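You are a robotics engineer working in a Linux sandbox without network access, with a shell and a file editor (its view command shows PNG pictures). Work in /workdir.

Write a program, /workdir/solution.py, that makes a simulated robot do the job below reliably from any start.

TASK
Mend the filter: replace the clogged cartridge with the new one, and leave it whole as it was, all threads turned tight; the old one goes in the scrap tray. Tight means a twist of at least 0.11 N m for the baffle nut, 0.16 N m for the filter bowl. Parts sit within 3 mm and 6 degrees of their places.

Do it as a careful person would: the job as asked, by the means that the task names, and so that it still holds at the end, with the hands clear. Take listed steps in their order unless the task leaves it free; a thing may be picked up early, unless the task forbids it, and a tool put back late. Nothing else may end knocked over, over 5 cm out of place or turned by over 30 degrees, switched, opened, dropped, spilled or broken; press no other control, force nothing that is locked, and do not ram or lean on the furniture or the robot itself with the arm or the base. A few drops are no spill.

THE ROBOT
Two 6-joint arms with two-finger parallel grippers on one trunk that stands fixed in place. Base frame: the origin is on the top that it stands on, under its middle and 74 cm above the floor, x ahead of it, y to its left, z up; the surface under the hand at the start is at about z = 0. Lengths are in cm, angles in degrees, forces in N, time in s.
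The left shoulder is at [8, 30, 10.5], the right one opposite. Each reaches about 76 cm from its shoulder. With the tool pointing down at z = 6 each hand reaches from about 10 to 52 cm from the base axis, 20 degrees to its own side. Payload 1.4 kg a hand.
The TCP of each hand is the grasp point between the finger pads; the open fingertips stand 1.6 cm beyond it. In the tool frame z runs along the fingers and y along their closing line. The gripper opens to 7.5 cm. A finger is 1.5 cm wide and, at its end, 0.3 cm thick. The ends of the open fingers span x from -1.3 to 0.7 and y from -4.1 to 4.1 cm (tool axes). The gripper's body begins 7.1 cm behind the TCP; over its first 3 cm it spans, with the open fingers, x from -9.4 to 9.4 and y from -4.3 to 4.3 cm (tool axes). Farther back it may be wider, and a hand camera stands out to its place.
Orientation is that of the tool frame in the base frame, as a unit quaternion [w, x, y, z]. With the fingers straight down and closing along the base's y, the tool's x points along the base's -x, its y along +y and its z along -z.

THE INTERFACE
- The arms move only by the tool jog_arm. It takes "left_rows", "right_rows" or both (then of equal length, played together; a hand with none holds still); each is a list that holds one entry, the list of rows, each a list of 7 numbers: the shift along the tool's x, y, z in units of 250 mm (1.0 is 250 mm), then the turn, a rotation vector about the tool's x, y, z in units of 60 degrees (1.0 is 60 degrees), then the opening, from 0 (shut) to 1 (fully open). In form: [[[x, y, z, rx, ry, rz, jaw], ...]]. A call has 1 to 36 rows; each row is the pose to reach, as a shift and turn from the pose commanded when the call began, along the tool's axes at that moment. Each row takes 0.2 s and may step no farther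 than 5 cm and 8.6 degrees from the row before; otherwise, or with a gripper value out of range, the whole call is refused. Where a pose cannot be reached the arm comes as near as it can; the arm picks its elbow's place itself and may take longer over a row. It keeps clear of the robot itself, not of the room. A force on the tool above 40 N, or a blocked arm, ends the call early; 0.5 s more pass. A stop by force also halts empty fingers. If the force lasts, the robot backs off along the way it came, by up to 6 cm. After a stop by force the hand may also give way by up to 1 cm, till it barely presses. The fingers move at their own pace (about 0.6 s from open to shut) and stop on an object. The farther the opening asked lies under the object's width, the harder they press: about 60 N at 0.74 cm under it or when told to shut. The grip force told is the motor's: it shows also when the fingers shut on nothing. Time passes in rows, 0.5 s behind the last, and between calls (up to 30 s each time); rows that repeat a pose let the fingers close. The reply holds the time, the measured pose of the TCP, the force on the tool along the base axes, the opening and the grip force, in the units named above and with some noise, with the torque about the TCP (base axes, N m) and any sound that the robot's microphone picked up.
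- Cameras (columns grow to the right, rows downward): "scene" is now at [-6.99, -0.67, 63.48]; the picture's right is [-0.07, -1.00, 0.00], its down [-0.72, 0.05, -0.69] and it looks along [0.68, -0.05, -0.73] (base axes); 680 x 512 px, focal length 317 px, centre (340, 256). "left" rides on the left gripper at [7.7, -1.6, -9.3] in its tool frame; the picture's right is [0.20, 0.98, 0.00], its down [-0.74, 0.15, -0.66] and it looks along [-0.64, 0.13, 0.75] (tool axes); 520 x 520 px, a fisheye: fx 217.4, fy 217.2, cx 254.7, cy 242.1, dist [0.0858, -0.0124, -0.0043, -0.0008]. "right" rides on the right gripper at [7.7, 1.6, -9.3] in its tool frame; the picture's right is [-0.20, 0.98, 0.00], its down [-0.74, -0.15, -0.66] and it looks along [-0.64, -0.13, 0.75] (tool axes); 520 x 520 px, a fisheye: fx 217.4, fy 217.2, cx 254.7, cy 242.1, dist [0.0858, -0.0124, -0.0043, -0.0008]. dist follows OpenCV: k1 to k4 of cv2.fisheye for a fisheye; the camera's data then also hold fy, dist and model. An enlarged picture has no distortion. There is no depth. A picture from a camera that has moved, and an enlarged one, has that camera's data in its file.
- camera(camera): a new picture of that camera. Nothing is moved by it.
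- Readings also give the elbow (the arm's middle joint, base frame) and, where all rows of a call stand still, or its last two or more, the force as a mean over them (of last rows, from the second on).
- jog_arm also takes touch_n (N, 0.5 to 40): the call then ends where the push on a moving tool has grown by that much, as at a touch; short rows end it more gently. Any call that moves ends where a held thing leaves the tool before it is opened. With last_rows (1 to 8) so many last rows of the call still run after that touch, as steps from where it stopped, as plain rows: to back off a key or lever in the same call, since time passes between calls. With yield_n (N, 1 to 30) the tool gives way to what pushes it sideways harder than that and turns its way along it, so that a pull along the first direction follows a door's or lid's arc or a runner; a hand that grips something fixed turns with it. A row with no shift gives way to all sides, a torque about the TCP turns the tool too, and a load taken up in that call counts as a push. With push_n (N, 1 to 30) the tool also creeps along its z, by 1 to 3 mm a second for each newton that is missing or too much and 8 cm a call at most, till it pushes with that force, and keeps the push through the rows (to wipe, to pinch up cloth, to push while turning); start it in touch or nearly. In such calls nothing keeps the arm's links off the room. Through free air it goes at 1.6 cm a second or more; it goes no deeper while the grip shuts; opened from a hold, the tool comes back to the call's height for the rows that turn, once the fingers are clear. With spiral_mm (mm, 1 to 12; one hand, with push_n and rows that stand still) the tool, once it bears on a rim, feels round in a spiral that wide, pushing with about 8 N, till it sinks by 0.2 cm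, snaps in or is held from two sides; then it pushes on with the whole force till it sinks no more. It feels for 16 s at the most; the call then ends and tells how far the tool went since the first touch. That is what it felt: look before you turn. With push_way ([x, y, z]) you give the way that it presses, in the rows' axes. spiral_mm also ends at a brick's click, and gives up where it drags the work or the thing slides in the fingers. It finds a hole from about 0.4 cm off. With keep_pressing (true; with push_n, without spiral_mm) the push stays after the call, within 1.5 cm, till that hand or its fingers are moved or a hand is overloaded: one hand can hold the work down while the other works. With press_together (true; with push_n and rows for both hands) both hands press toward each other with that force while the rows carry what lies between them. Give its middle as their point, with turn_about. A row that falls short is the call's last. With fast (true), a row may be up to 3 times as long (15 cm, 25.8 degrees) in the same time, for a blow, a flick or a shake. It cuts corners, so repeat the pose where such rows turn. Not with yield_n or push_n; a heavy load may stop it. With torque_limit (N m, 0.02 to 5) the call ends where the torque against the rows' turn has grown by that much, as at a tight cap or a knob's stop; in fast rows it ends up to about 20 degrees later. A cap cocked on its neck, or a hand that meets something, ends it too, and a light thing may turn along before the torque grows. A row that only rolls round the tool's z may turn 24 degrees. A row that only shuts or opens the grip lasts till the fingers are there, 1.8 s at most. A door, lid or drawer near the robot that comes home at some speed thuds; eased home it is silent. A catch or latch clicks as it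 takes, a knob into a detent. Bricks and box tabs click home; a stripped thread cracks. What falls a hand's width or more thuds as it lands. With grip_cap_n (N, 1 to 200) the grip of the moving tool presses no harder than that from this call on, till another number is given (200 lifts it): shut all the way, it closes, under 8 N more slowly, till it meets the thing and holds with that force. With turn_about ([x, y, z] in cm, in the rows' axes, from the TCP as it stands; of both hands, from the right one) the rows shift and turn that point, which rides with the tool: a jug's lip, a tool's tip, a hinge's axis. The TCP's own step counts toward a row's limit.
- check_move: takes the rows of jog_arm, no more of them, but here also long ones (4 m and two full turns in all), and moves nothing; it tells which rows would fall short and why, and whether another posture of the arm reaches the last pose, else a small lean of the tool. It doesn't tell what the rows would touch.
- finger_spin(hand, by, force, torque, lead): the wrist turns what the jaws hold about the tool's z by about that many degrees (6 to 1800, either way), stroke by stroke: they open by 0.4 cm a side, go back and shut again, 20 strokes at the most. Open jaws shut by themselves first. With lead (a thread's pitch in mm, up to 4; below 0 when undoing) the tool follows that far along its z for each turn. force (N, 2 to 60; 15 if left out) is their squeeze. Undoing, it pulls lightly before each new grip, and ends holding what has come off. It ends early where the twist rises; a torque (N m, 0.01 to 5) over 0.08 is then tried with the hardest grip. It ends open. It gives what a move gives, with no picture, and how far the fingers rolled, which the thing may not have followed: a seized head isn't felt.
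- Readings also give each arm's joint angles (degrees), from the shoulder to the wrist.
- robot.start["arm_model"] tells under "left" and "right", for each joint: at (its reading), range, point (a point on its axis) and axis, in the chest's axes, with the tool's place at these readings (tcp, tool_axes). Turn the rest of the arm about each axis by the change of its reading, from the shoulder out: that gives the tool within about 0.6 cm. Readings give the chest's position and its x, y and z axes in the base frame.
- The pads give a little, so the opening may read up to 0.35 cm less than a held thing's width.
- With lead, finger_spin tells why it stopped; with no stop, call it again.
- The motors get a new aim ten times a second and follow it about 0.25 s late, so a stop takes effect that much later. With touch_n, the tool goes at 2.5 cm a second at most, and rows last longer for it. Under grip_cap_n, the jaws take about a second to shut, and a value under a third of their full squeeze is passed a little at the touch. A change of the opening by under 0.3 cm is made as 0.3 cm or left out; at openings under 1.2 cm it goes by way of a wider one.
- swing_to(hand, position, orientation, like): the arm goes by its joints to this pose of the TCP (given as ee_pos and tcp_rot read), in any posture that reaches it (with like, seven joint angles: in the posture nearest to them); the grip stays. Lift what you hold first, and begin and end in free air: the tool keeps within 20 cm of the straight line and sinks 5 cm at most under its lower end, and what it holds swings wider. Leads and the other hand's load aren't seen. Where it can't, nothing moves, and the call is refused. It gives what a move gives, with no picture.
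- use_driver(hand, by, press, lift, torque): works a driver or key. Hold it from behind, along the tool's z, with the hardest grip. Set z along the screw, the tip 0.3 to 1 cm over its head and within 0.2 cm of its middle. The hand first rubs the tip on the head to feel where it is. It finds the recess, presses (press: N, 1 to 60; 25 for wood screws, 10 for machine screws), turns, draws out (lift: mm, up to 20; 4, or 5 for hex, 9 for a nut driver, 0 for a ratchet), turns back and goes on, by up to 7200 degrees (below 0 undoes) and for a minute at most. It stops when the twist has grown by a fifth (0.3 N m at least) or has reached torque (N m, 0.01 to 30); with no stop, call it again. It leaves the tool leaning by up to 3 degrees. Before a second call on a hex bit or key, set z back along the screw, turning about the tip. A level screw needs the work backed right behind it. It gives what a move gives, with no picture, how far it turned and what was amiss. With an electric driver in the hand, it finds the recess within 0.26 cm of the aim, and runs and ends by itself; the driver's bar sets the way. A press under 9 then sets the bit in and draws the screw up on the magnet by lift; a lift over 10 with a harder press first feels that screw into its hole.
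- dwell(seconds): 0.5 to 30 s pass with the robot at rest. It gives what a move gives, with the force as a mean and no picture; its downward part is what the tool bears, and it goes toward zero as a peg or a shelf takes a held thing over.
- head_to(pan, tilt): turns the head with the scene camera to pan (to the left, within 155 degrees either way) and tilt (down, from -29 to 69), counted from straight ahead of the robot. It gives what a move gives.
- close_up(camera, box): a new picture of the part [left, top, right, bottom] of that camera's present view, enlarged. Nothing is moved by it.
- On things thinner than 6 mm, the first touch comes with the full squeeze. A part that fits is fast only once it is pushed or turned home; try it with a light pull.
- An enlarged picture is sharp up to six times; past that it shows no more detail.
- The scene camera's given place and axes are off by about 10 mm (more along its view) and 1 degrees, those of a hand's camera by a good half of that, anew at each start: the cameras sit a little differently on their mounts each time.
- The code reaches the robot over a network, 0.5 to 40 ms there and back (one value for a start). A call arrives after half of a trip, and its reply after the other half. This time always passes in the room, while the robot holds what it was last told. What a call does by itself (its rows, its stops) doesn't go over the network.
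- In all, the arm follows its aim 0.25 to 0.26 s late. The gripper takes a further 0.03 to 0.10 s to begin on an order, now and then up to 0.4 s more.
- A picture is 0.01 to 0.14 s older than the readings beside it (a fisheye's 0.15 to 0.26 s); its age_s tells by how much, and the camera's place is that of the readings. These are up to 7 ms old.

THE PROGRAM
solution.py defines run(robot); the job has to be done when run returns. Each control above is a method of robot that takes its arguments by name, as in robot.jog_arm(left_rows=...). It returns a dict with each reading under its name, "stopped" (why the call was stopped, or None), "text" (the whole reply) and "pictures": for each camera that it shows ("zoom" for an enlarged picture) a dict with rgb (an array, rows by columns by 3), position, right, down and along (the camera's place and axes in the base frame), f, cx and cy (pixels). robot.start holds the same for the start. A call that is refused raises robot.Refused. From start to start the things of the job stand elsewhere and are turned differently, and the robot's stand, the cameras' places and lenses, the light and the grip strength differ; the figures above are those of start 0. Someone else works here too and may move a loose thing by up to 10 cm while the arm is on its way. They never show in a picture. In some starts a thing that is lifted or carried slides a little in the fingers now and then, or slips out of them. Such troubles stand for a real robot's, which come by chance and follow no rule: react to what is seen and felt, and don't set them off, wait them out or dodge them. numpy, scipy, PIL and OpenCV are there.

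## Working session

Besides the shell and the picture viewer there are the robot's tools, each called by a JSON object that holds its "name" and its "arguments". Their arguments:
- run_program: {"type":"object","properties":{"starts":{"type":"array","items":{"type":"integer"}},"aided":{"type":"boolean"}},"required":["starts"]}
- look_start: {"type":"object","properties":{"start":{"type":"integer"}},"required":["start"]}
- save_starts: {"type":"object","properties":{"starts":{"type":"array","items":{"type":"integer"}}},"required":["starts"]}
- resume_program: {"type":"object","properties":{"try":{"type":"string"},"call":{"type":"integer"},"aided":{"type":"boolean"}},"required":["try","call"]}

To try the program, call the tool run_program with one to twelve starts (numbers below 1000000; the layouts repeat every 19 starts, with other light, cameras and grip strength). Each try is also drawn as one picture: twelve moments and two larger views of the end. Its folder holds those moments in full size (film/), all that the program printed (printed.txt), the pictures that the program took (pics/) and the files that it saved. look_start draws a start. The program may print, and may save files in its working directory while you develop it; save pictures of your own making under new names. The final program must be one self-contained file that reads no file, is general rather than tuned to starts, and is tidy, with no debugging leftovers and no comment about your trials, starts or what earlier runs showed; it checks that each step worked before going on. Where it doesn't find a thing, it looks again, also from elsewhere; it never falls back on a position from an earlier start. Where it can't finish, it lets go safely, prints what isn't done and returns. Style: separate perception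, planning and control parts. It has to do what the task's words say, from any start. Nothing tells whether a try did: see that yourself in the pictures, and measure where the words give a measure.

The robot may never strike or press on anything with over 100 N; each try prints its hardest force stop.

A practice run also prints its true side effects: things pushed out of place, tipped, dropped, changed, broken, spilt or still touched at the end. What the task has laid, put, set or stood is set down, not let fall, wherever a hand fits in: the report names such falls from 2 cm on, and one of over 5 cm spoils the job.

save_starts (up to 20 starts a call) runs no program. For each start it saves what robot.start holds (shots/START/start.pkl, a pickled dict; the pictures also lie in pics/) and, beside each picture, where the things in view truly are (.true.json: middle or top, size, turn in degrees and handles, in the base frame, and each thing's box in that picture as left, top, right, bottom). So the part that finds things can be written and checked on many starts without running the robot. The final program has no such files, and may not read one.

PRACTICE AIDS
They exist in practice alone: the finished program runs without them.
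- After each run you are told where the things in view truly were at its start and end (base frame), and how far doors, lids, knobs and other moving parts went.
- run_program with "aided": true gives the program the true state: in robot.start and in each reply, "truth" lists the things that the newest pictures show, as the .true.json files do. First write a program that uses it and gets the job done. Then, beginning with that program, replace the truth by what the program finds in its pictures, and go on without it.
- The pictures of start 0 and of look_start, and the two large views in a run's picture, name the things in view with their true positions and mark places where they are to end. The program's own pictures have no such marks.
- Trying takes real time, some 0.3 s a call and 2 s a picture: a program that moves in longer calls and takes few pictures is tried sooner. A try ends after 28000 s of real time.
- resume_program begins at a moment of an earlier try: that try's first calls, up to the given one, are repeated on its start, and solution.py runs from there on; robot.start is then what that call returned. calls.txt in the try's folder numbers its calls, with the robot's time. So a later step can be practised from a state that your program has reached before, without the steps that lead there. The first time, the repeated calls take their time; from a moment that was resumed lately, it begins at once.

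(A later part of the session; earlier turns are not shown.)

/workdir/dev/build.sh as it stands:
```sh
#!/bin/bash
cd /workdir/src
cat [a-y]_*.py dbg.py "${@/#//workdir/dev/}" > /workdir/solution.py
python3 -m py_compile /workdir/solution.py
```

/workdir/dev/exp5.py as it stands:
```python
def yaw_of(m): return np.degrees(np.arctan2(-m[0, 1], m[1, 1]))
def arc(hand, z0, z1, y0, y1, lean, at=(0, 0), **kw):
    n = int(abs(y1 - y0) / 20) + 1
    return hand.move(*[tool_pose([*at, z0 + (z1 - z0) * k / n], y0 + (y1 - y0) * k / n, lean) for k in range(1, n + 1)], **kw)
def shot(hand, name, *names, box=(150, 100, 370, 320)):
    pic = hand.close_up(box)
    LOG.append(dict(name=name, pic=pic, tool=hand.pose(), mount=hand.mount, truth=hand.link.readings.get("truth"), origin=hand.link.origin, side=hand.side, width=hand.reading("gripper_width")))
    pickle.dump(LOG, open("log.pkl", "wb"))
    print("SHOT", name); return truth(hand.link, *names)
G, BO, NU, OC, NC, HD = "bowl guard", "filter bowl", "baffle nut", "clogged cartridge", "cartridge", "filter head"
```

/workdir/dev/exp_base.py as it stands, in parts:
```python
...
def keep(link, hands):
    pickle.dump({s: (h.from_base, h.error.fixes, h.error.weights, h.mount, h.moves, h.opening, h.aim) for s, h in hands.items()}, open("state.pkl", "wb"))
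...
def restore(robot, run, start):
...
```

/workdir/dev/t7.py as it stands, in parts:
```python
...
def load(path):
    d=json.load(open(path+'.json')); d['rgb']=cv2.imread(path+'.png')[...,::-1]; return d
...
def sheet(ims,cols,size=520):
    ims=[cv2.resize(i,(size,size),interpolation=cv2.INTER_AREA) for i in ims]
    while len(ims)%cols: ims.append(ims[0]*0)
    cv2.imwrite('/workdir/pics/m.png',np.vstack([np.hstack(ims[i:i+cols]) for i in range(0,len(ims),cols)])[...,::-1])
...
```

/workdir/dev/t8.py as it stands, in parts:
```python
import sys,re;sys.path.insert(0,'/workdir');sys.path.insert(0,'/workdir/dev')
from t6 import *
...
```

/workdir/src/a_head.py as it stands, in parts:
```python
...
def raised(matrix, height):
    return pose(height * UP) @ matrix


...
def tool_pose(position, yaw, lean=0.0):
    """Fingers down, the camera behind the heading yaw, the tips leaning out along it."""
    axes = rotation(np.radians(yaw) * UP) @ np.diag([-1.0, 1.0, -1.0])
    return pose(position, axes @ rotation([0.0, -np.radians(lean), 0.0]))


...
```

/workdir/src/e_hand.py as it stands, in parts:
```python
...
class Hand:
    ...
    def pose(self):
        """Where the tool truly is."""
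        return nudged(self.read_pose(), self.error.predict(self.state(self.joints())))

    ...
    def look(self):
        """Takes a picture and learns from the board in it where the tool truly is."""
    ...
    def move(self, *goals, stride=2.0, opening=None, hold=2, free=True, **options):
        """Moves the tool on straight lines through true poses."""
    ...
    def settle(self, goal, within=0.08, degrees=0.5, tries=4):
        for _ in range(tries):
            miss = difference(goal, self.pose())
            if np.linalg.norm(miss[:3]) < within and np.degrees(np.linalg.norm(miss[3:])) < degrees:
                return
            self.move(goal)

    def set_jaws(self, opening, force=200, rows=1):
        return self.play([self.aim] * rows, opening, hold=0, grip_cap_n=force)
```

{"name": "resume_program", "arguments": {"try": "014_start5", "call": 153, "aided": true}}

```text
start 5: the program ran to its end; ended at 281 s after 39 calls; force stops 0; side effects: filter baffle is still touched; picture: runs/016_start5/film.png
truly, at the start (base frame, cm): cartridge middle [30.3, 26.2, 2.5], turned 45.0 degrees; baffle nut middle [34.0, 14.0, 9.0], turned -90.0 degrees; filter bowl middle [34.0, 14.0, 9.0], turned -90.0 degrees; bowl guard middle [34.0, 14.0, 7.9], turned -90.0 degrees; clogged cartridge middle [34.0, 14.0, 6.6], turned -90.0 degrees; scrap tray top [38.5, -3.5, 1.2], turned -90.0 degrees; yellow cloth middle [26.6, -33.0, 1.7], its own corners [[36.7, -30.4, 0.8], [34.6, -38.5, 0.1], [21.4, -36.5, 0.1], [21.7, -22.9, 0.1]], 29% lying open; filter head middle [34.0, 14.0, 5.2], turned -90.0 degrees; filter service board middle [34.0, 14.0, 1.0], turned -90.0 degrees; filter leaflet middle [58.2, 7.7, 13.3], turned -93.0 degrees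; scrap tray middle [38.5, -3.5, 2.2], turned -90.0 degrees; grey t-shirt middle [30.7, 61.7, 4.4], its own corners (two of the hem, then the upper outer ends) [[31.6, 52.3, 0.4], [28.8, 62.7, 0.2], [43.6, 53.6, 1.2], [24.8, 54.8, 0.1]], the middle of its top edge [34.0, 72.7, 0.4], 12% lying open
truly, at the end (base frame, cm): cartridge middle [30.3, 26.2, 2.5], turned 45.0 degrees; baffle nut middle [34.0, 14.0, 9.1], turned 6.0 degrees; filter bowl middle [39.3, 33.4, 5.5], turned -13.0 degrees; bowl guard middle [29.1, 34.4, 3.7], turned -60.0 degrees; clogged cartridge middle [34.0, 14.0, 6.6], turned -89.0 degrees; scrap tray top [38.5, -3.5, 1.2], turned -90.0 degrees; filter head middle [34.0, 14.0, 5.2], turned -89.0 degrees; filter service board middle [34.0, 14.0, 1.0], turned -90.0 degrees; scrap tray middle [38.5, -3.5, 2.2], turned -90.0 degrees; filter leaflet middle [58.2, 7.7, 13.3], turned -93.0 degrees; yellow cloth middle [26.6, -33.0, 1.7], its own corners [[36.7, -30.4, 0.8], [34.6, -38.5, 0.1], [21.4, -36.5, 0.1], [21.7, -22.9, 0.1]], 29% lying open
70 
fix surprise [-0.05 -0.05 0.01|-0.0 -0.2 -0.1] sd [0.03 0.04 0.02]
SHOT nut above
   TRUE baffle nut [0. 0. 9.] y -90.0 t 0 [8.3, 9.8]
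   TRUE filter head [0.  0.  5.2] y -90.0 t 0 [0.8, 9.5]
  l t258 1 [-0.03 -0.13 15.30 y-30 l15 s0] lag [0.00 -0.09 0.27|-0.1 -0.3 -0.2] F -0 -0 -0.1 Tz 0.0 w 4.0 0 j4 70 
  l t262 14 [0.04 0.20 10.37 y-90 l15 s-0] lag [0.03 0.19 -0.07|0.1 0.3 0.3] F -1 -0 0.1 Tz 0.02 w 4.0 0 j4 68 
  l t263 3 [-0.07 0.05 10.35 y-90 l15 s0] lag [-0.08 0.05 -0.10|-0.1 -0.3 0.1] F 2 -1 0.6 Tz 0.01 w 4.0 0 j4 67 
  l t264 3 [0.07 0.02 10.56 y-90 l15 s-0] lag [0.07 0.01 0.11|-0.2 0.1 0.0] F -2 1 -0.9 Tz -0.03 w 4.0 0 j4 68 
  l t265 3 [0.01 -0.09 10.46 y-90 l15 s-0] lag [0.01 -0.09 0.02|0.3 0.3 -0.3] F 1 0 0.8 Tz 0.03 w 4.0 0 j4 68 
  l t266 3 [-0.00 -0.02 10.34 y-90 l15 s0] lag [-0.01 -0.02 -0.11|0.0 -0.2 0.1] F 1 -0 0.4 Tz 0.0 w 4.0 0 j4 67 
SHOT nut open
   TRUE baffle nut [0. 0. 9.] y -90.0 t 0 [8.3, 9.8]
   TRUE filter head [0.  0.  5.2] y -90.0 t 0 [0.8, 9.5]
  l t267 1 [-0.11 0.01 10.31 y-90 l15 s-0] lag [-0.12 0.01 -0.13|0.2 0.1 0.0] F -1 0 0.1 Tz 0.0 w 3.08 22 j4 67 
SHOT nut held
   TRUE baffle nut [0. 0. 9.] y -90.0 t 0 [8.3, 9.8]
   TRUE filter head [0.  0.  5.2] y -90.0 t 0 [0.8, 9.5]
  l t268 3 [-0.08 0.07 10.31 y-85 l15 s-0] lag [-0.08 0.07 -0.13|0.3 0.2 -0.1] F 0 0 0.5 Tz 0.04 w 3.08 21 j4 66 
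  l t270 3 [-0.10 0.01 10.38 y-80 l15 s0] lag [-0.10 0.01 -0.07|0.2 -0.0 0.1] F 0 0 0.5 Tz 0.08 w 2.99 20 j4 65 
  l t271 3 [-0.09 0.02 10.35 y-75 l15 s0] lag [-0.09 0.02 -0.10|0.2 -0.1 -0.3] F 3 -1 1.6 Tz -0.03 w 2.99 22 j4 64 
  l t272 3 [-0.10 0.00 10.35 y-70 l15 s0] lag [-0.10 0.00 -0.10|0.2 0.1 -0.5] F 1 -0 0.6 Tz -0.1 w 2.99 23 j4 63 
  l t273 3 [-0.06 -0.01 10.47 y-65 l15 s0] lag [-0.06 -0.01 0.02|-0.0 -0.1 -0.4] F 1 -0 3.0 Tz 0.01 w 2.39 21 j4 62 stopped in row 3 (left hand): the held thing left the tool; the commanded pose is now the measured one
  l t274 3 [-0.01 0.06 10.46 y-61 l15 s0] lag [-0.01 0.05 0.01|-0.1 -0.1 -1.1] F 1 -0 0.6 Tz -0.2 w 2.39 21 j4 61 
  l t276 3 [-0.01 -0.01 10.44 y-56 l15 s0] lag [-0.01 -0.01 -0.01|-0.0 -0.0 -0.8] F -0 1 1.2 Tz -0.1 w 2.39 22 j4 61 
  l t277 3 [0.01 0.03 10.44 y-50 l15 s-0] lag [0.00 0.02 -0.01|-0.1 -0.0 -0.5] F 1 -0 2.9 Tz -0.08 w 2.39 22 j4 60 
  l t281 17 [0.04 0.07 10.47 y30 l15 s-0] lag [0.04 0.07 -0.01|-0.3 -0.1 -0.4] F -1 1 -1.0 Tz 0.0 w 2.39 21 j4 67 
SHOT nut turned
   TRUE baffle nut [0.  0.  9.1] y 6.0 t 0 [8.3, 9.8]
   TRUE filter head [0.  0.  5.2] y -89.0 t 0 [0.8, 9.5]
```

```bash
cd /workdir && cat runs/016_start5/printed.txt | grep -E "TRUE|heard|stopped" | cut -c1-170 | head -30; tail -1 runs/016_start5/calls.txt
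```

```text
   TRUE filter bowl [-0.1  0.1 10. ] y -54.0 t 0 [5.3, 14.7]
   TRUE filter head [0.  0.  5.2] y -90.0 t 0 [0.8, 9.5]
   TRUE filter bowl [ 0.   0.1 11.5] y -33.0 t 0 [6.8, 16.2]
   TRUE filter head [0.  0.  5.2] y -90.0 t 0 [0.8, 9.5]
   TRUE filter bowl [ 0.   0.2 15.5] y -33.0 t 1 [10.8, 20.2]
   TRUE filter head [0.  0.  5.2] y -90.0 t 0 [0.8, 9.5]
   TRUE filter bowl [ 5.4 19.5  6.6] y -13.0 t 0 [1.9, 11.4]
  l t251 6 [5.43 19.51 4.55 y-10 l15 s-0] lag [-0.06 0.02 0.84|-0.3 0.1 0.2] F -2 0 -1.2 Tz -0.03 w 4.32 22 j4 47 stopped in row 4 (left hand): the force on the tool chan
   TRUE filter bowl [ 5.3 19.4  5.5] y -13.0 t 0 [0.8, 10.2]
   TRUE filter bowl [ 5.3 19.4  5.5] y -13.0 t 0 [0.8, 10.2]
   TRUE baffle nut [0. 0. 9.] y -90.0 t 0 [8.3, 9.8]
   TRUE filter head [0.  0.  5.2] y -90.0 t 0 [0.8, 9.5]
   TRUE baffle nut [0. 0. 9.] y -90.0 t 0 [8.3, 9.8]
   TRUE filter head [0.  0.  5.2] y -90.0 t 0 [0.8, 9.5]
   TRUE baffle nut [0. 0. 9.] y -90.0 t 0 [8.3, 9.8]
   TRUE filter head [0.  0.  5.2] y -90.0 t 0 [0.8, 9.5]
  l t273 3 [-0.06 -0.01 10.47 y-65 l15 s0] lag [-0.06 -0.01 0.02|-0.0 -0.1 -0.4] F 1 -0 3.0 Tz 0.01 w 2.39 21 j4 62 stopped in row 3 (left hand): the held thing left the 
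   TRUE baffle nut [0.  0.  9.1] y 6.0 t 0 [8.3, 9.8]
   TRUE filter head [0.  0.  5.2] y -89.0 t 0 [0.8, 9.5]
192 280.7 s close_up
```

```bash
cd /workdir && cat > dev/showlog.py <<'E'
import sys;sys.path.insert(0,'/workdir/dev')
from t7 import *
L=pickle.load(open(f'/workdir/runs/{sys.argv[1]}/log.pkl','rb'))
idx=[int(a) for a in sys.argv[3:]] or range(len(L))
ims=[]
for i in idx:
    e=L[i];im=np.ascontiguousarray(np.clip(e['pic']['rgb']*1.25,0,255).astype(np.uint8))
    cv2.putText(im,f"{i} {e['name']}",(5,18),0,.6,(255,255,0),1);ims.append(im)
sheet(ims,int(sys.argv[2]),min(520,1600//int(sys.argv[2])))
E
python3 dev/showlog.py 016_start5 3 1 2 3 5 6 7 8 9
```

```text
(no output)
```

View /workdir/pics/m.png

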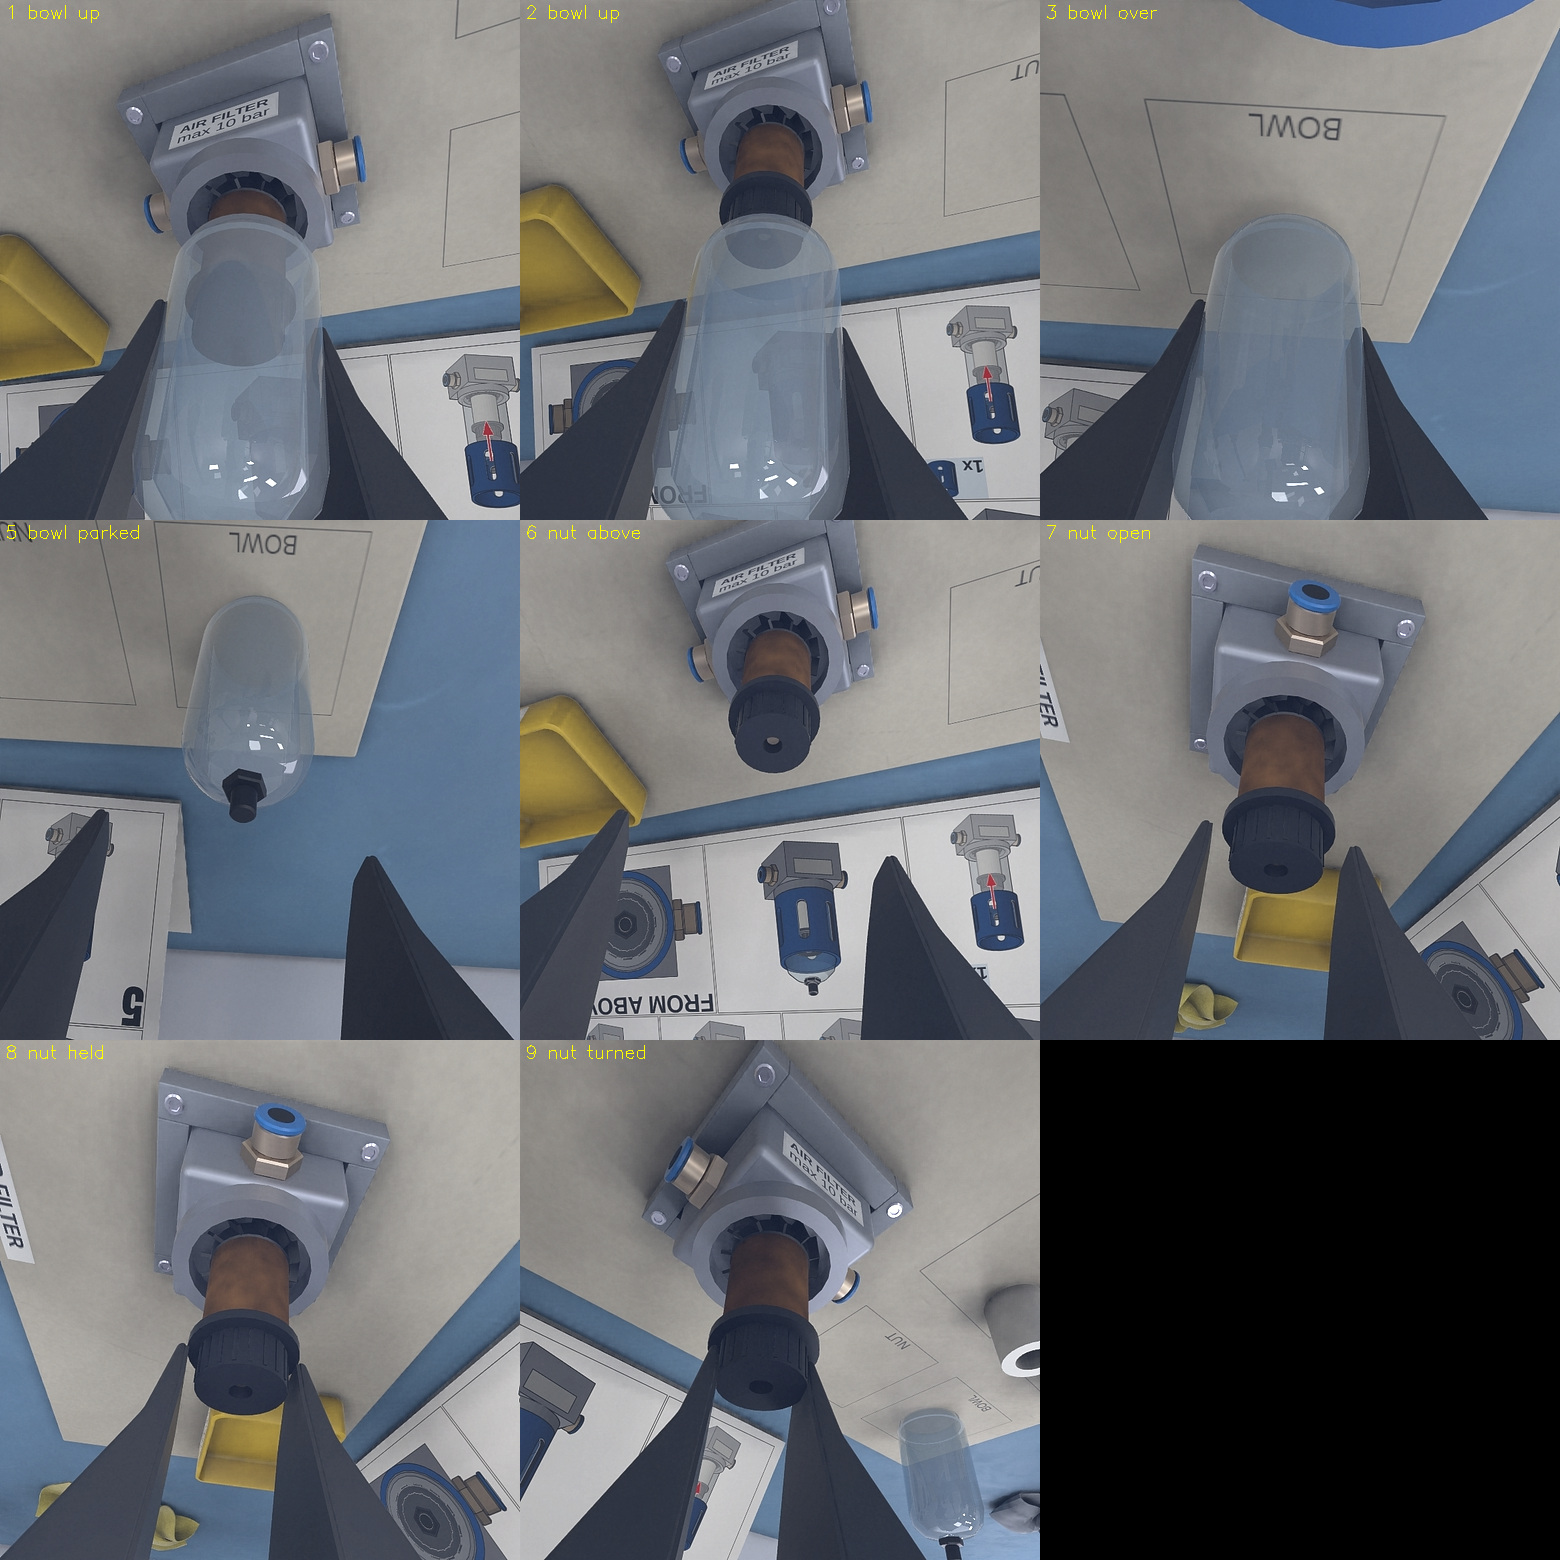

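```bash
cd /workdir && cat >> dev/exp5.py <<'E'
def tipped(p, depth): return p @ pose([0, 0, -depth])
def arc2(hand, z0, z1, y0, y1, lean, depth, at=(0, 0), **kw):
    n = int(abs(y1 - y0) / 20) + 1
    return hand.move(*[tipped(tool_pose([*at, z0 + (z1 - z0) * k / n], y0 + (y1 - y0) * k / n, lean), depth) for k in range(1, n + 1)], **kw)
E
cat > dev/exp6.py <<'E'

def run(robot):
    link, hands = restore(robot, "016_start5", 5)
    A, B = hands["left"], hands["right"]
    z = 9.55
    done = False
    for k in range(24):
        A.set_jaws(4); arc2(A, z, z, 30, -90, 15, 1.1)
        A.set_jaws(0, 25)
        arc2(A, z, z + 0.033, -90, 30, 15, 1.1, free=False); z += 0.033
        if k < 3: continue
        A.move(raised(A.pose(), 0.5), free=False)
        t = shot(A, "nut turned", NU, HD)
        if t[HD][0][2] < 5.32 and t[NU][0][2] > 9.45: done = True; break
        z = 9.5 + (t[NU][0][2] - t[HD][0][2] - 3.85)
        A.move(tipped(tool_pose([0, 0, z], 30, 15), 1.1), free=False)
    if not done: return
    print("strokes", k + 1)
    arc2(A, z + 0.5, z + 2, 30, -30, 15, 1.1); shot(A, "nut up", NU, HD)
    p = tipped(tool_pose([5.5, 9, 2.0], -10, 15), 1.1)
    A.move(raised(p, 10), raised(p, 1.0)); A.look(); shot(A, "nut over", NU)
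    A.move(raised(p, -1), stride=0.5, touch_n=4); shot(A, "nut down", NU)
    A.set_jaws(5); A.move(raised(p, 10)); shot(A, "nut parked", NU)
    A.move(tool_pose([0, 0, 14], -30, 15)); A.look(); shot(A, "old above", OC, HD)
    keep(link, hands)
E
dev/build.sh exp_base.py exp5.py exp6.py
```

```text
(no output)
```

{"name": "resume_program", "arguments": {"try": "016_start5", "call": 192, "aided": true}}

```text
start 5: the program ran to its end; ended at 557 s after 129 calls; force stops 0; side effects: none; picture: runs/017_start5/film.png
truly, at the start (base frame, cm): cartridge middle [30.3, 26.2, 2.5], turned 45.0 degrees; baffle nut middle [34.0, 14.0, 9.0], turned -90.0 degrees; filter bowl middle [34.0, 14.0, 9.0], turned -90.0 degrees; bowl guard middle [34.0, 14.0, 7.9], turned -90.0 degrees; clogged cartridge middle [34.0, 14.0, 6.6], turned -90.0 degrees; scrap tray top [38.5, -3.5, 1.2], turned -90.0 degrees; yellow cloth middle [26.6, -33.0, 1.7], its own corners [[36.7, -30.4, 0.8], [34.6, -38.5, 0.1], [21.4, -36.5, 0.1], [21.7, -22.9, 0.1]], 29% lying open; filter head middle [34.0, 14.0, 5.2], turned -90.0 degrees; filter service board middle [34.0, 14.0, 1.0], turned -90.0 degrees; filter leaflet middle [58.2, 7.7, 13.3], turned -93.0 degrees; scrap tray middle [38.5, -3.5, 2.2], turned -90.0 degrees; grey t-shirt middle [30.7, 61.7, 4.4], its own corners (two of the hem, then the upper outer ends) [[31.6, 52.3, 0.4], [28.8, 62.7, 0.2], [43.6, 53.6, 1.2], [24.8, 54.8, 0.1]], the middle of its top edge [34.0, 72.7, 0.4], 12% lying open
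truly, at the end (base frame, cm): cartridge middle [30.3, 26.2, 2.5], turned 45.0 degrees; baffle nut middle [39.2, 23.0, 1.6], turned -35.0 degrees; filter bowl middle [39.3, 33.5, 5.5], turned -13.0 degrees; bowl guard middle [29.1, 34.4, 3.7], turned -60.0 degrees; clogged cartridge middle [34.0, 14.0, 6.6], turned -89.0 degrees; scrap tray top [38.5, -3.5, 1.2], turned -90.0 degrees; filter head middle [34.0, 14.0, 5.2], turned -89.0 degrees; filter service board middle [34.0, 14.0, 1.0], turned -90.0 degrees; scrap tray middle [38.5, -3.5, 2.2], turned -90.0 degrees; filter leaflet middle [58.2, 7.7, 13.3], turned -93.0 degrees; yellow cloth middle [26.6, -33.0, 1.7], its own corners [[36.7, -30.4, 0.8], [34.6, -38.5, 0.1], [21.4, -36.5, 0.1], [21.7, -22.9, 0.1]], 29% lying open
 -0.07 11.57 y30 l15 s0] lag [0.07 0.04 -0.09|0.2 0.2 0.1] F -3 2 -3.9 Tz -0.01 w 2.39 22 j4 70 
SHOT nut turned
   TRUE baffle nut [ 0.   0.  10.1] y -115.0 t 1 [9.3, 10.9]
   TRUE filter head [0.  0.  5.6] y -89.0 t 1 [1.2, 10.0]
  l t530 3 [-0.15 -0.16 11.17 y30 l15 s-0] lag [0.09 -0.02 -0.05|0.0 -0.0 0.1] F 3 -2 0.1 Tz 0.01 w 2.39 22 j4 69 
  l t531 1 [-0.19 -0.17 11.17 y30 l15 s0] lag [0.06 -0.03 -0.05|0.1 -0.0 0.0] F 0 -0 -0.8 Tz 0.0 w 4.0 0 j4 69 
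  l t536 23 [0.03 0.28 11.32 y-90 l15 s0] lag [0.03 0.00 0.10|-0.2 -0.3 0.1] F -2 1 -0.9 Tz 0.07 w 4.0 0 j4 69 
  l t538 1 [-0.09 0.26 11.34 y-90 l15 s-0] lag [-0.08 -0.03 0.12|-0.2 0.1 0.2] F -1 0 -0.2 Tz 0.02 w 2.39 23 j4 69 
  l t543 23 [-0.25 -0.17 11.38 y30 l15 s-0] lag [0.00 -0.03 0.12|-0.4 -0.4 -0.1] F -2 2 0.1 Tz 0.0 w 2.39 22 j4 69 
  l t544 3 [-0.34 -0.10 11.86 y30 l15 s-1] lag [-0.10 0.06 -0.02|-0.2 -0.2 0.1] F 1 -0 0.1 Tz 0.01 w 2.39 22 j4 70 
SHOT nut turned
   TRUE baffle nut [-0.2  0.  10.2] y 5.0 t 1 [9.4, 11.0]
   TRUE filter head [0.  0.  5.2] y -89.0 t 0 [0.8, 9.5]
strokes 18
  l t548 14 [-0.23 0.01 13.32 y-30 l15 s0] lag [0.02 -0.13 0.08|0.1 -0.1 0.0] F -1 1 -0.9 Tz 0.0 w 2.39 22 j4 66 
SHOT nut up
   TRUE baffle nut [-0.1  0.  11.7] y -55.0 t 1 [10.9, 12.5]
   TRUE filter head [0.  0.  5.2] y -89.0 t 0 [0.8, 9.5]
  l t551 13 [5.12 9.01 4.02 y-10 l15 s-0] lag [-0.10 -0.04 -0.04|-0.3 0.3 -0.2] F 0 0 0.7 Tz -0.01 w 2.39 22 j4 46 
fix surprise [0.00 0.01 0.05|-0.1 0.2 -0.0] sd [0.26 0.21 0.13]
SHOT nut over
   TRUE baffle nut [5.1 9.  2.5] y -35.0 t 1 [1.7, 3.3]
  l t552 7 [5.21 8.99 3.11 y-10 l15 s-0] lag [-0.00 -0.06 1.04|-0.4 0.1 0.2] F -1 0 -0.9 Tz -0.01 w 2.39 22 j4 43 stopped in row 5 (left hand): the force on the tool changed by as much as was asked; the commanded pose now lies on the row's line, as far along as th
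SHOT nut down
   TRUE baffle nut [5.2 9.  1.6] y -35.0 t 0 [0.8, 2.3]
  l t553 1 [5.31 8.98 3.15 y-10 l15 s-0] lag [0.10 -0.01 0.04|0.2 0.1 -0.1] F -2 1 -0.3 Tz -0.03 w 4.99 0 j4 44 
  l t555 7 [5.03 9.07 12.90 y-10 l15 s0] lag [-0.19 0.02 -0.16|0.1 0.1 0.2] F -1 0 -1.3 Tz -0.01 w 4.99 0 j4 65 
SHOT nut parked
   TRUE baffle nut [5.2 9.  1.6] y -35.0 t 0 [0.8, 2.3]
  l t557 8 [0.06 0.12 14.07 y-30 l15 s0] lag [0.06 0.12 0.07|0.0 -0.2 0.1] F 1 -1 0.1 Tz 0.03 w 4.99 0 j4 67 
fix surprise [-0.02 -0.02 -0.02|0.0 -0.1 -0.1] sd [0.03 0.04 0.02]
SHOT old above
   TRUE clogged cartridge [0.  0.  6.6] y -89.0 t 0 [4.9, 8.3]
   TRUE filter head [0.  0.  5.2] y -89.0 t 0 [0.8, 9.5]
```

```bash
cd /workdir && cat runs/017_start5/printed.txt | grep -E "TRUE|heard|stopped|strokes" | cut -c1-170 | head -30; tail -1 runs/017_start5/calls.txt
```

```text
   TRUE baffle nut [-0.1  0.1  9.5] y 125.0 t 0 [8.8, 10.3]
   TRUE filter head [-0.1  0.1  5.5] y -90.0 t 0 [1.1, 9.9]
   TRUE baffle nut [0.  0.  9.6] y -115.0 t 0 [8.9, 10.4]
   TRUE filter head [0.  0.  5.5] y -89.0 t 0 [1.2, 9.9]
   TRUE baffle nut [0.  0.  9.7] y 5.0 t 0 [8.9, 10.4]
   TRUE filter head [0.  0.  5.5] y -90.0 t 0 [1.2, 9.9]
   TRUE baffle nut [0.1 0.  9.8] y 125.0 t 0 [9.0, 10.6]
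   TRUE filter head [0.  0.  5.6] y -90.0 t 0 [1.2, 10.0]
   TRUE baffle nut [-0.1  0.1  9.7] y -115.0 t 1 [8.9, 10.5]
   TRUE filter head [-0.1  0.1  5.5] y -90.0 t 1 [1.1, 9.9]
   TRUE baffle nut [0.  0.1 9.8] y 5.0 t 0 [9.0, 10.5]
   TRUE filter head [0.  0.  5.5] y -89.0 t 0 [1.2, 9.9]
   TRUE baffle nut [0.  0.1 9.8] y 125.0 t 0 [9.0, 10.6]
   TRUE filter head [0.  0.  5.5] y -89.0 t 0 [1.2, 9.9]
   TRUE baffle nut [0.  0.  9.8] y -115.0 t 0 [9.0, 10.6]
   TRUE filter head [0.  0.  5.5] y -90.0 t 0 [1.1, 9.9]
   TRUE baffle nut [-0.1  0.   9.8] y 5.0 t 0 [9.0, 10.5]
   TRUE filter head [0.  0.  5.5] y -90.0 t 0 [1.1, 9.8]
   TRUE baffle nut [-0.1  0.1 10. ] y 125.0 t 0 [9.2, 10.7]
   TRUE filter head [0.  0.  5.6] y -89.0 t 0 [1.3, 10.0]
   TRUE baffle nut [ 0.   0.1 10. ] y -115.0 t 0 [9.2, 10.7]
   TRUE filter head [0.  0.  5.6] y -89.0 t 0 [1.2, 10.0]
   TRUE baffle nut [0.  0.1 9.9] y 5.0 t 1 [9.1, 10.7]
   TRUE filter head [0.  0.1 5.5] y -89.0 t 1 [1.1, 9.9]
   TRUE baffle nut [0.  0.  9.9] y 124.0 t 0 [9.2, 10.7]
   TRUE filter head [0.  0.  5.5] y -89.0 t 0 [1.1, 9.9]
   TRUE baffle nut [ 0.   0.  10.1] y -115.0 t 1 [9.3, 10.9]
   TRUE filter head [0.  0.  5.6] y -89.0 t 1 [1.2, 10.0]
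   TRUE baffle nut [-0.2  0.  10.2] y 5.0 t 1 [9.4, 11.0]
   TRUE filter head [0.  0.  5.2] y -89.0 t 0 [0.8, 9.5]
321 557.5 s close_up
```

```bash
cd /workdir && cat > dev/exp6.py <<'E'

def run(robot):
    link, hands = restore(robot, "017_start5", 5)
    A, B = hands["left"], hands["right"]
    g = tipped(tool_pose([0, 0, 7.2], -35, 28), 0.6)
    A.move(raised(g, 4), g); A.settle(g); A.set_jaws(0, 15); shot(A, "old held", OC, HD)
    A.move(raised(g, 1), stride=0.5); shot(A, "old up", OC, HD)
    A.move(raised(g, 6), stride=1); shot(A, "old up", OC, HD)
    p = tipped(tool_pose([4.5, -17.5, 3.5], -46, 28), 0.6)
    A.move(raised(p, 9.7), raised(p, 1.0)); A.look(); shot(A, "old over", OC)
    A.move(raised(p, -1), stride=0.5, touch_n=4); shot(A, "old down", OC)
    A.set_jaws(4.5); A.move(raised(p, 12)); shot(A, "old in tray", OC)
    g = tipped(tool_pose([-3.7, 12.2, 3.1], -15, 18), 0.6)
    A.move(tool_pose([0, 0, 14], -30, 15)); A.look(); shot(A, "stud", HD)
    A.move(raised(g, 11), raised(g, 5)); A.look(); shot(A, "new above", NC)
    A.move(g); A.settle(g); shot(A, "new open", NC); A.set_jaws(0, 15); shot(A, "new held", NC)
    p = tipped(tool_pose([0, 0, 7.2], -30, 18), 0.6)
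    A.move(raised(g, 10), raised(p, 5.9)); A.look(); A.settle(raised(p, 5.2)); shot(A, "new over", NC, HD)
    keep(link, hands)
    A.move(raised(p, 1.5), stride=0.7); shot(A, "new low", NC, HD)
    A.move(raised(p, -0.8), stride=0.5, touch_n=4); shot(A, "new down", NC, HD)
    A.set_jaws(4.5); A.move(raised(p, 6)); shot(A, "new seated", NC, HD)
    g = tipped(tool_pose([5.2, 9, 2.0], -20, 15), 1.1)
    A.move(raised(g, 11), raised(g, 5)); A.look(); shot(A, "nut above", NU)
    A.move(g); A.settle(g); A.set_jaws(0, 25); shot(A, "nut held", NU)
    p = tipped(tool_pose([0, 0, 9.5], -30, 15), 1.1)
    A.move(raised(g, 10), raised(p, 2.5)); A.look(); A.settle(raised(p, 1.7)); shot(A, "nut over", NU, HD)
    A.move(raised(p, -0.3), stride=0.4, touch_n=4); shot(A, "nut down", NU, HD)
    keep(link, hands)
    z = 10.05
    arc2(A, z, z - 0.02, -30, -90, 15, 1.1, free=False); shot(A, "nut turned", NU, HD)
    for k in range(3):
        A.set_jaws(4); arc2(A, z, z, -90, 30, 15, 1.1); A.set_jaws(0, 25)
        arc2(A, z, z - 0.033, 30, -90, 15, 1.1, free=False); z -= 0.033
        shot(A, "nut turned", NU, HD)
    keep(link, hands)
E
dev/build.sh exp_base.py exp5.py exp6.py
```

```text
(no output)
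```

{"name": "resume_program", "arguments": {"try": "017_start5", "call": 321, "aided": true}}

```text
start 5: the program ran to its end; ended at 661 s after 75 calls; force stops 0; side effects: filter baffle is still touched; picture: runs/018_start5/film.png
truly, at the start (base frame, cm): cartridge middle [30.3, 26.2, 2.5], turned 45.0 degrees; baffle nut middle [34.0, 14.0, 9.0], turned -90.0 degrees; filter bowl middle [34.0, 14.0, 9.0], turned -90.0 degrees; bowl guard middle [34.0, 14.0, 7.9], turned -90.0 degrees; clogged cartridge middle [34.0, 14.0, 6.6], turned -90.0 degrees; scrap tray top [38.5, -3.5, 1.2], turned -90.0 degrees; yellow cloth middle [26.6, -33.0, 1.7], its own corners [[36.7, -30.4, 0.8], [34.6, -38.5, 0.1], [21.4, -36.5, 0.1], [21.7, -22.9, 0.1]], 29% lying open; filter head middle [34.0, 14.0, 5.2], turned -90.0 degrees; filter service board middle [34.0, 14.0, 1.0], turned -90.0 degrees; filter leaflet middle [58.2, 7.7, 13.3], turned -93.0 degrees; scrap tray middle [38.5, -3.5, 2.2], turned -90.0 degrees; grey t-shirt middle [30.7, 61.7, 4.4], its own corners (two of the hem, then the upper outer ends) [[31.6, 52.3, 0.4], [28.8, 62.7, 0.2], [43.6, 53.6, 1.2], [24.8, 54.8, 0.1]], the middle of its top edge [34.0, 72.7, 0.4], 12% lying open
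truly, at the end (base frame, cm): cartridge middle [34.0, 14.0, 6.6], turned 28.0 degrees; baffle nut middle [34.0, 14.0, 9.5], turned -104.0 degrees; filter bowl middle [39.3, 33.4, 5.5], turned -13.0 degrees; bowl guard middle [29.1, 34.4, 3.7], turned -60.0 degrees; clogged cartridge middle [38.8, -3.5, 2.9], turned -101.0 degrees; scrap tray top [38.5, -3.5, 1.2], turned -90.0 degrees; filter head middle [34.0, 14.0, 5.2], turned -91.0 degrees; filter service board middle [34.0, 14.0, 1.0], turned -90.0 degrees; scrap tray middle [38.5, -3.5, 2.2], turned -90.0 degrees; filter leaflet middle [58.2, 7.7, 13.3], turned -93.0 degrees; yellow cloth middle [26.6, -33.0, 1.7], its own corners [[36.7, -30.4, 0.8], [34.6, -38.5, 0.1], [21.4, -36.5, 0.1], [21.7, -22.9, 0.1]], 29% lying open
-45.0 t 0 [9.9, 11.5]
   TRUE filter head [0.  0.  5.2] y -89.0 t 0 [0.8, 9.5]
  l t618 7 [-0.30 0.07 11.62 y-30 l15 s0] lag [-0.03 -0.07 1.35|0.1 0.1 0.2] F -1 1 -1.0 Tz -0.06 w 2.37 22 j4 62 stopped in row 3 (left hand): the force on the tool changed by as much as was asked; the commanded pose now lies on the row's line, as far along as th
SHOT nut down
   TRUE baffle nut [ 0.   0.  10.1] y -45.0 t 0 [9.3, 10.8]
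   TRUE filter head [0.  0.  5.2] y -89.0 t 0 [0.8, 9.5]
  l t622 14 [-0.12 0.33 11.17 y-89 l15 s0] lag [-0.12 0.05 0.08|0.4 -0.1 0.8] F -3 2 -1.4 Tz 0.05 w 2.37 22 j4 69 
SHOT nut turned
   TRUE baffle nut [0.  0.  9.7] y -104.0 t 0 [8.9, 10.4]
   TRUE filter head [0.  0.  5.2] y -91.0 t 0 [0.8, 9.5]
  l t623 1 [-0.07 0.30 11.20 y-89 l15 s0] lag [-0.07 0.02 0.11|0.2 -0.1 0.5] F -2 1 -1.0 Tz 0.0 w 3.98 0 j4 69 
  l t628 23 [-0.08 -0.17 11.08 y30 l15 s-0] lag [0.17 -0.03 -0.04|-0.1 -0.2 -0.5] F -1 1 -0.6 Tz 0.0 w 3.98 0 j4 68 
  l t630 1 [-0.11 -0.16 11.08 y30 l15 s0] lag [0.14 -0.02 -0.03|0.1 0.0 -0.5] F -1 1 -0.0 Tz -0.02 w 2.35 22 j4 69 
  l t635 23 [-0.03 0.31 11.06 y-90 l15 s-0] lag [-0.03 0.02 -0.02|-0.3 0.2 0.2] F -4 1 -0.0 Tz 0.04 w 2.35 22 j4 69 
SHOT nut turned
   TRUE baffle nut [0.  0.1 9.6] y 136.0 t 0 [8.9, 10.4]
   TRUE filter head [0.  0.1 5.2] y -91.0 t 0 [0.8, 9.6]
  l t636 1 [0.10 0.27 11.04 y-90 l15 s-0] lag [0.10 -0.02 -0.04|-0.1 0.3 -0.2] F -3 1 -1.2 Tz 0.02 w 3.96 0 j4 69 
  l t641 23 [-0.23 -0.25 11.12 y30 l15 s-0] lag [0.02 -0.10 0.03|-0.2 -0.4 -0.3] F 0 -0 -0.0 Tz -0.04 w 3.96 0 j4 68 
  l t642 1 [-0.27 -0.19 11.09 y30 l15 s0] lag [-0.02 -0.04 0.01|0.1 -0.2 -0.3] F -0 0 0.3 Tz -0.01 w 2.37 22 j4 68 
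  l t648 23 [-0.13 0.27 11.09 y-90 l15 s0] lag [-0.13 -0.01 0.04|0.2 -0.1 0.4] F -0 -0 1.3 Tz 0.04 w 2.37 22 j4 69 
SHOT nut turned
   TRUE baffle nut [0.  0.  9.6] y 16.0 t 0 [8.8, 10.3]
   TRUE filter head [0.  0.  5.2] y -91.0 t 0 [0.8, 9.5]
  l t649 1 [-0.06 0.27 11.09 y-90 l15 s0] lag [-0.06 -0.01 0.04|-0.0 -0.1 0.0] F -2 1 -0.6 Tz 0.0 w 3.96 0 j4 69 
  l t654 23 [-0.02 -0.24 11.01 y30 l15 s-0] lag [0.22 -0.10 -0.04|-0.2 -0.5 -0.3] F -1 1 -0.8 Tz 0.01 w 3.96 0 j4 68 
  l t655 1 [-0.16 -0.13 10.99 y30 l15 s0] lag [0.09 0.02 -0.06|0.1 -0.2 -0.3] F -1 1 0.1 Tz 0.0 w 2.35 22 j4 68 
  l t660 23 [-0.09 0.22 10.96 y-90 l15 s0] lag [-0.09 -0.06 -0.05|-0.0 -0.1 0.0] F -1 0 -0.2 Tz 0.0 w 2.35 22 j4 69 
SHOT nut turned
   TRUE baffle nut [0.  0.  9.5] y -104.0 t 0 [8.8, 10.3]
   TRUE filter head [0.  0.  5.2] y -91.0 t 0 [0.8, 9.5]
```

```bash
cd /workdir && cat runs/018_start5/printed.txt | grep -E "SHOT|TRUE|heard|stopped|fix" | grep -v "head \[0.  0.  5.2\]" | cut -c1-130 | head -60; tail -1 runs/018_start5/calls.txt; python3 dev/showlog.py 018_start5 4 2 5 6 7 9 10 11 13 14 15 16 17
```

```text
SHOT old held
   TRUE clogged cartridge [0.  0.  6.6] y -90.0 t 0 [4.9, 8.3]
SHOT old up
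   TRUE clogged cartridge [0.  0.  7.5] y -89.0 t 1 [5.8, 9.3]
SHOT old up
   TRUE clogged cartridge [ 0.1  0.  12.5] y -89.0 t 1 [10.8, 14.2]
fix surprise [0.13 0.25 -0.17|0.8 -0.0 0.8] sd [0.23 0.21 0.11]
SHOT old over
   TRUE clogged cartridge [  4.7 -17.4   3.9] y -100.0 t 0 [2.2, 5.7]
  l t574 7 [4.41 -17.17 4.15 y-46 l28 s0] lag [0.12 0.14 1.11|-0.0 -0.0 0.3] F -2 1 0.3 Tz -0.01 w 2.51 12 j4 36 stopped in row 4 
SHOT old down
   TRUE clogged cartridge [  4.8 -17.5   2.9] y -101.0 t 0 [1.2, 4.6]
SHOT old in tray
   TRUE clogged cartridge [  4.8 -17.5   2.9] y -101.0 t 0 [1.2, 4.6]
fix surprise [-0.02 -0.07 0.01|-0.0 -0.2 -0.1] sd [0.03 0.04 0.02]
SHOT stud
fix surprise [-0.01 -0.08 0.12|0.2 0.3 0.3] sd [0.02 0.04 0.03]
SHOT new above
   TRUE cartridge [-3.7 12.2  2.5] y 45.0 t 0 [0.8, 4.2]
SHOT new open
   TRUE cartridge [-3.7 12.2  2.5] y 45.0 t 0 [0.8, 4.2]
SHOT new held
   TRUE cartridge [-3.7 12.2  2.5] y 45.0 t 0 [0.8, 4.2]
fix surprise [-0.03 0.02 -0.07|0.0 0.0 0.0] sd [0.03 0.05 0.02]
SHOT new over
   TRUE cartridge [ 0.1  0.  11.7] y 30.0 t 1 [10.0, 13.4]
SHOT new low
   TRUE cartridge [0.1 0.  8.1] y 30.0 t 1 [6.4, 9.8]
  l t602 7 [-0.22 0.10 7.86 y-30 l18 s-0] lag [-0.05 0.01 0.89|0.0 0.4 -0.4] F -1 1 -0.2 Tz 0.03 w 2.44 15 j4 50 stopped in row 5 
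SHOT new down
   TRUE cartridge [0.  0.  6.6] y 30.0 t 1 [4.9, 8.3]
SHOT new seated
   TRUE cartridge [0.  0.  6.6] y 30.0 t 0 [4.9, 8.3]
fix surprise [0.04 -0.01 0.07|0.0 -0.0 -0.1] sd [0.25 0.19 0.17]
SHOT nut above
   TRUE baffle nut [5.2 9.  1.6] y -35.0 t 0 [0.8, 2.3]
SHOT nut held
   TRUE baffle nut [5.2 9.  1.6] y -35.0 t 0 [0.8, 2.3]
fix surprise [-0.01 -0.04 -0.00|0.1 -0.0 -0.1] sd [0.03 0.04 0.02]
SHOT nut over
   TRUE baffle nut [ 0.1  0.2 10.7] y -45.0 t 0 [9.9, 11.5]
  l t618 7 [-0.30 0.07 11.62 y-30 l15 s0] lag [-0.03 -0.07 1.35|0.1 0.1 0.2] F -1 1 -1.0 Tz -0.06 w 2.37 22 j4 62 stopped in row 3
SHOT nut down
   TRUE baffle nut [ 0.   0.  10.1] y -45.0 t 0 [9.3, 10.8]
SHOT nut turned
   TRUE baffle nut [0.  0.  9.7] y -104.0 t 0 [8.9, 10.4]
SHOT nut turned
   TRUE baffle nut [0.  0.1 9.6] y 136.0 t 0 [8.9, 10.4]
   TRUE filter head [0.  0.1 5.2] y -91.0 t 0 [0.8, 9.6]
SHOT nut turned
   TRUE baffle nut [0.  0.  9.6] y 16.0 t 0 [8.8, 10.3]
SHOT nut turned
   TRUE baffle nut [0.  0.  9.5] y -104.0 t 0 [8.8, 10.3]
396 660.5 s close_up
```

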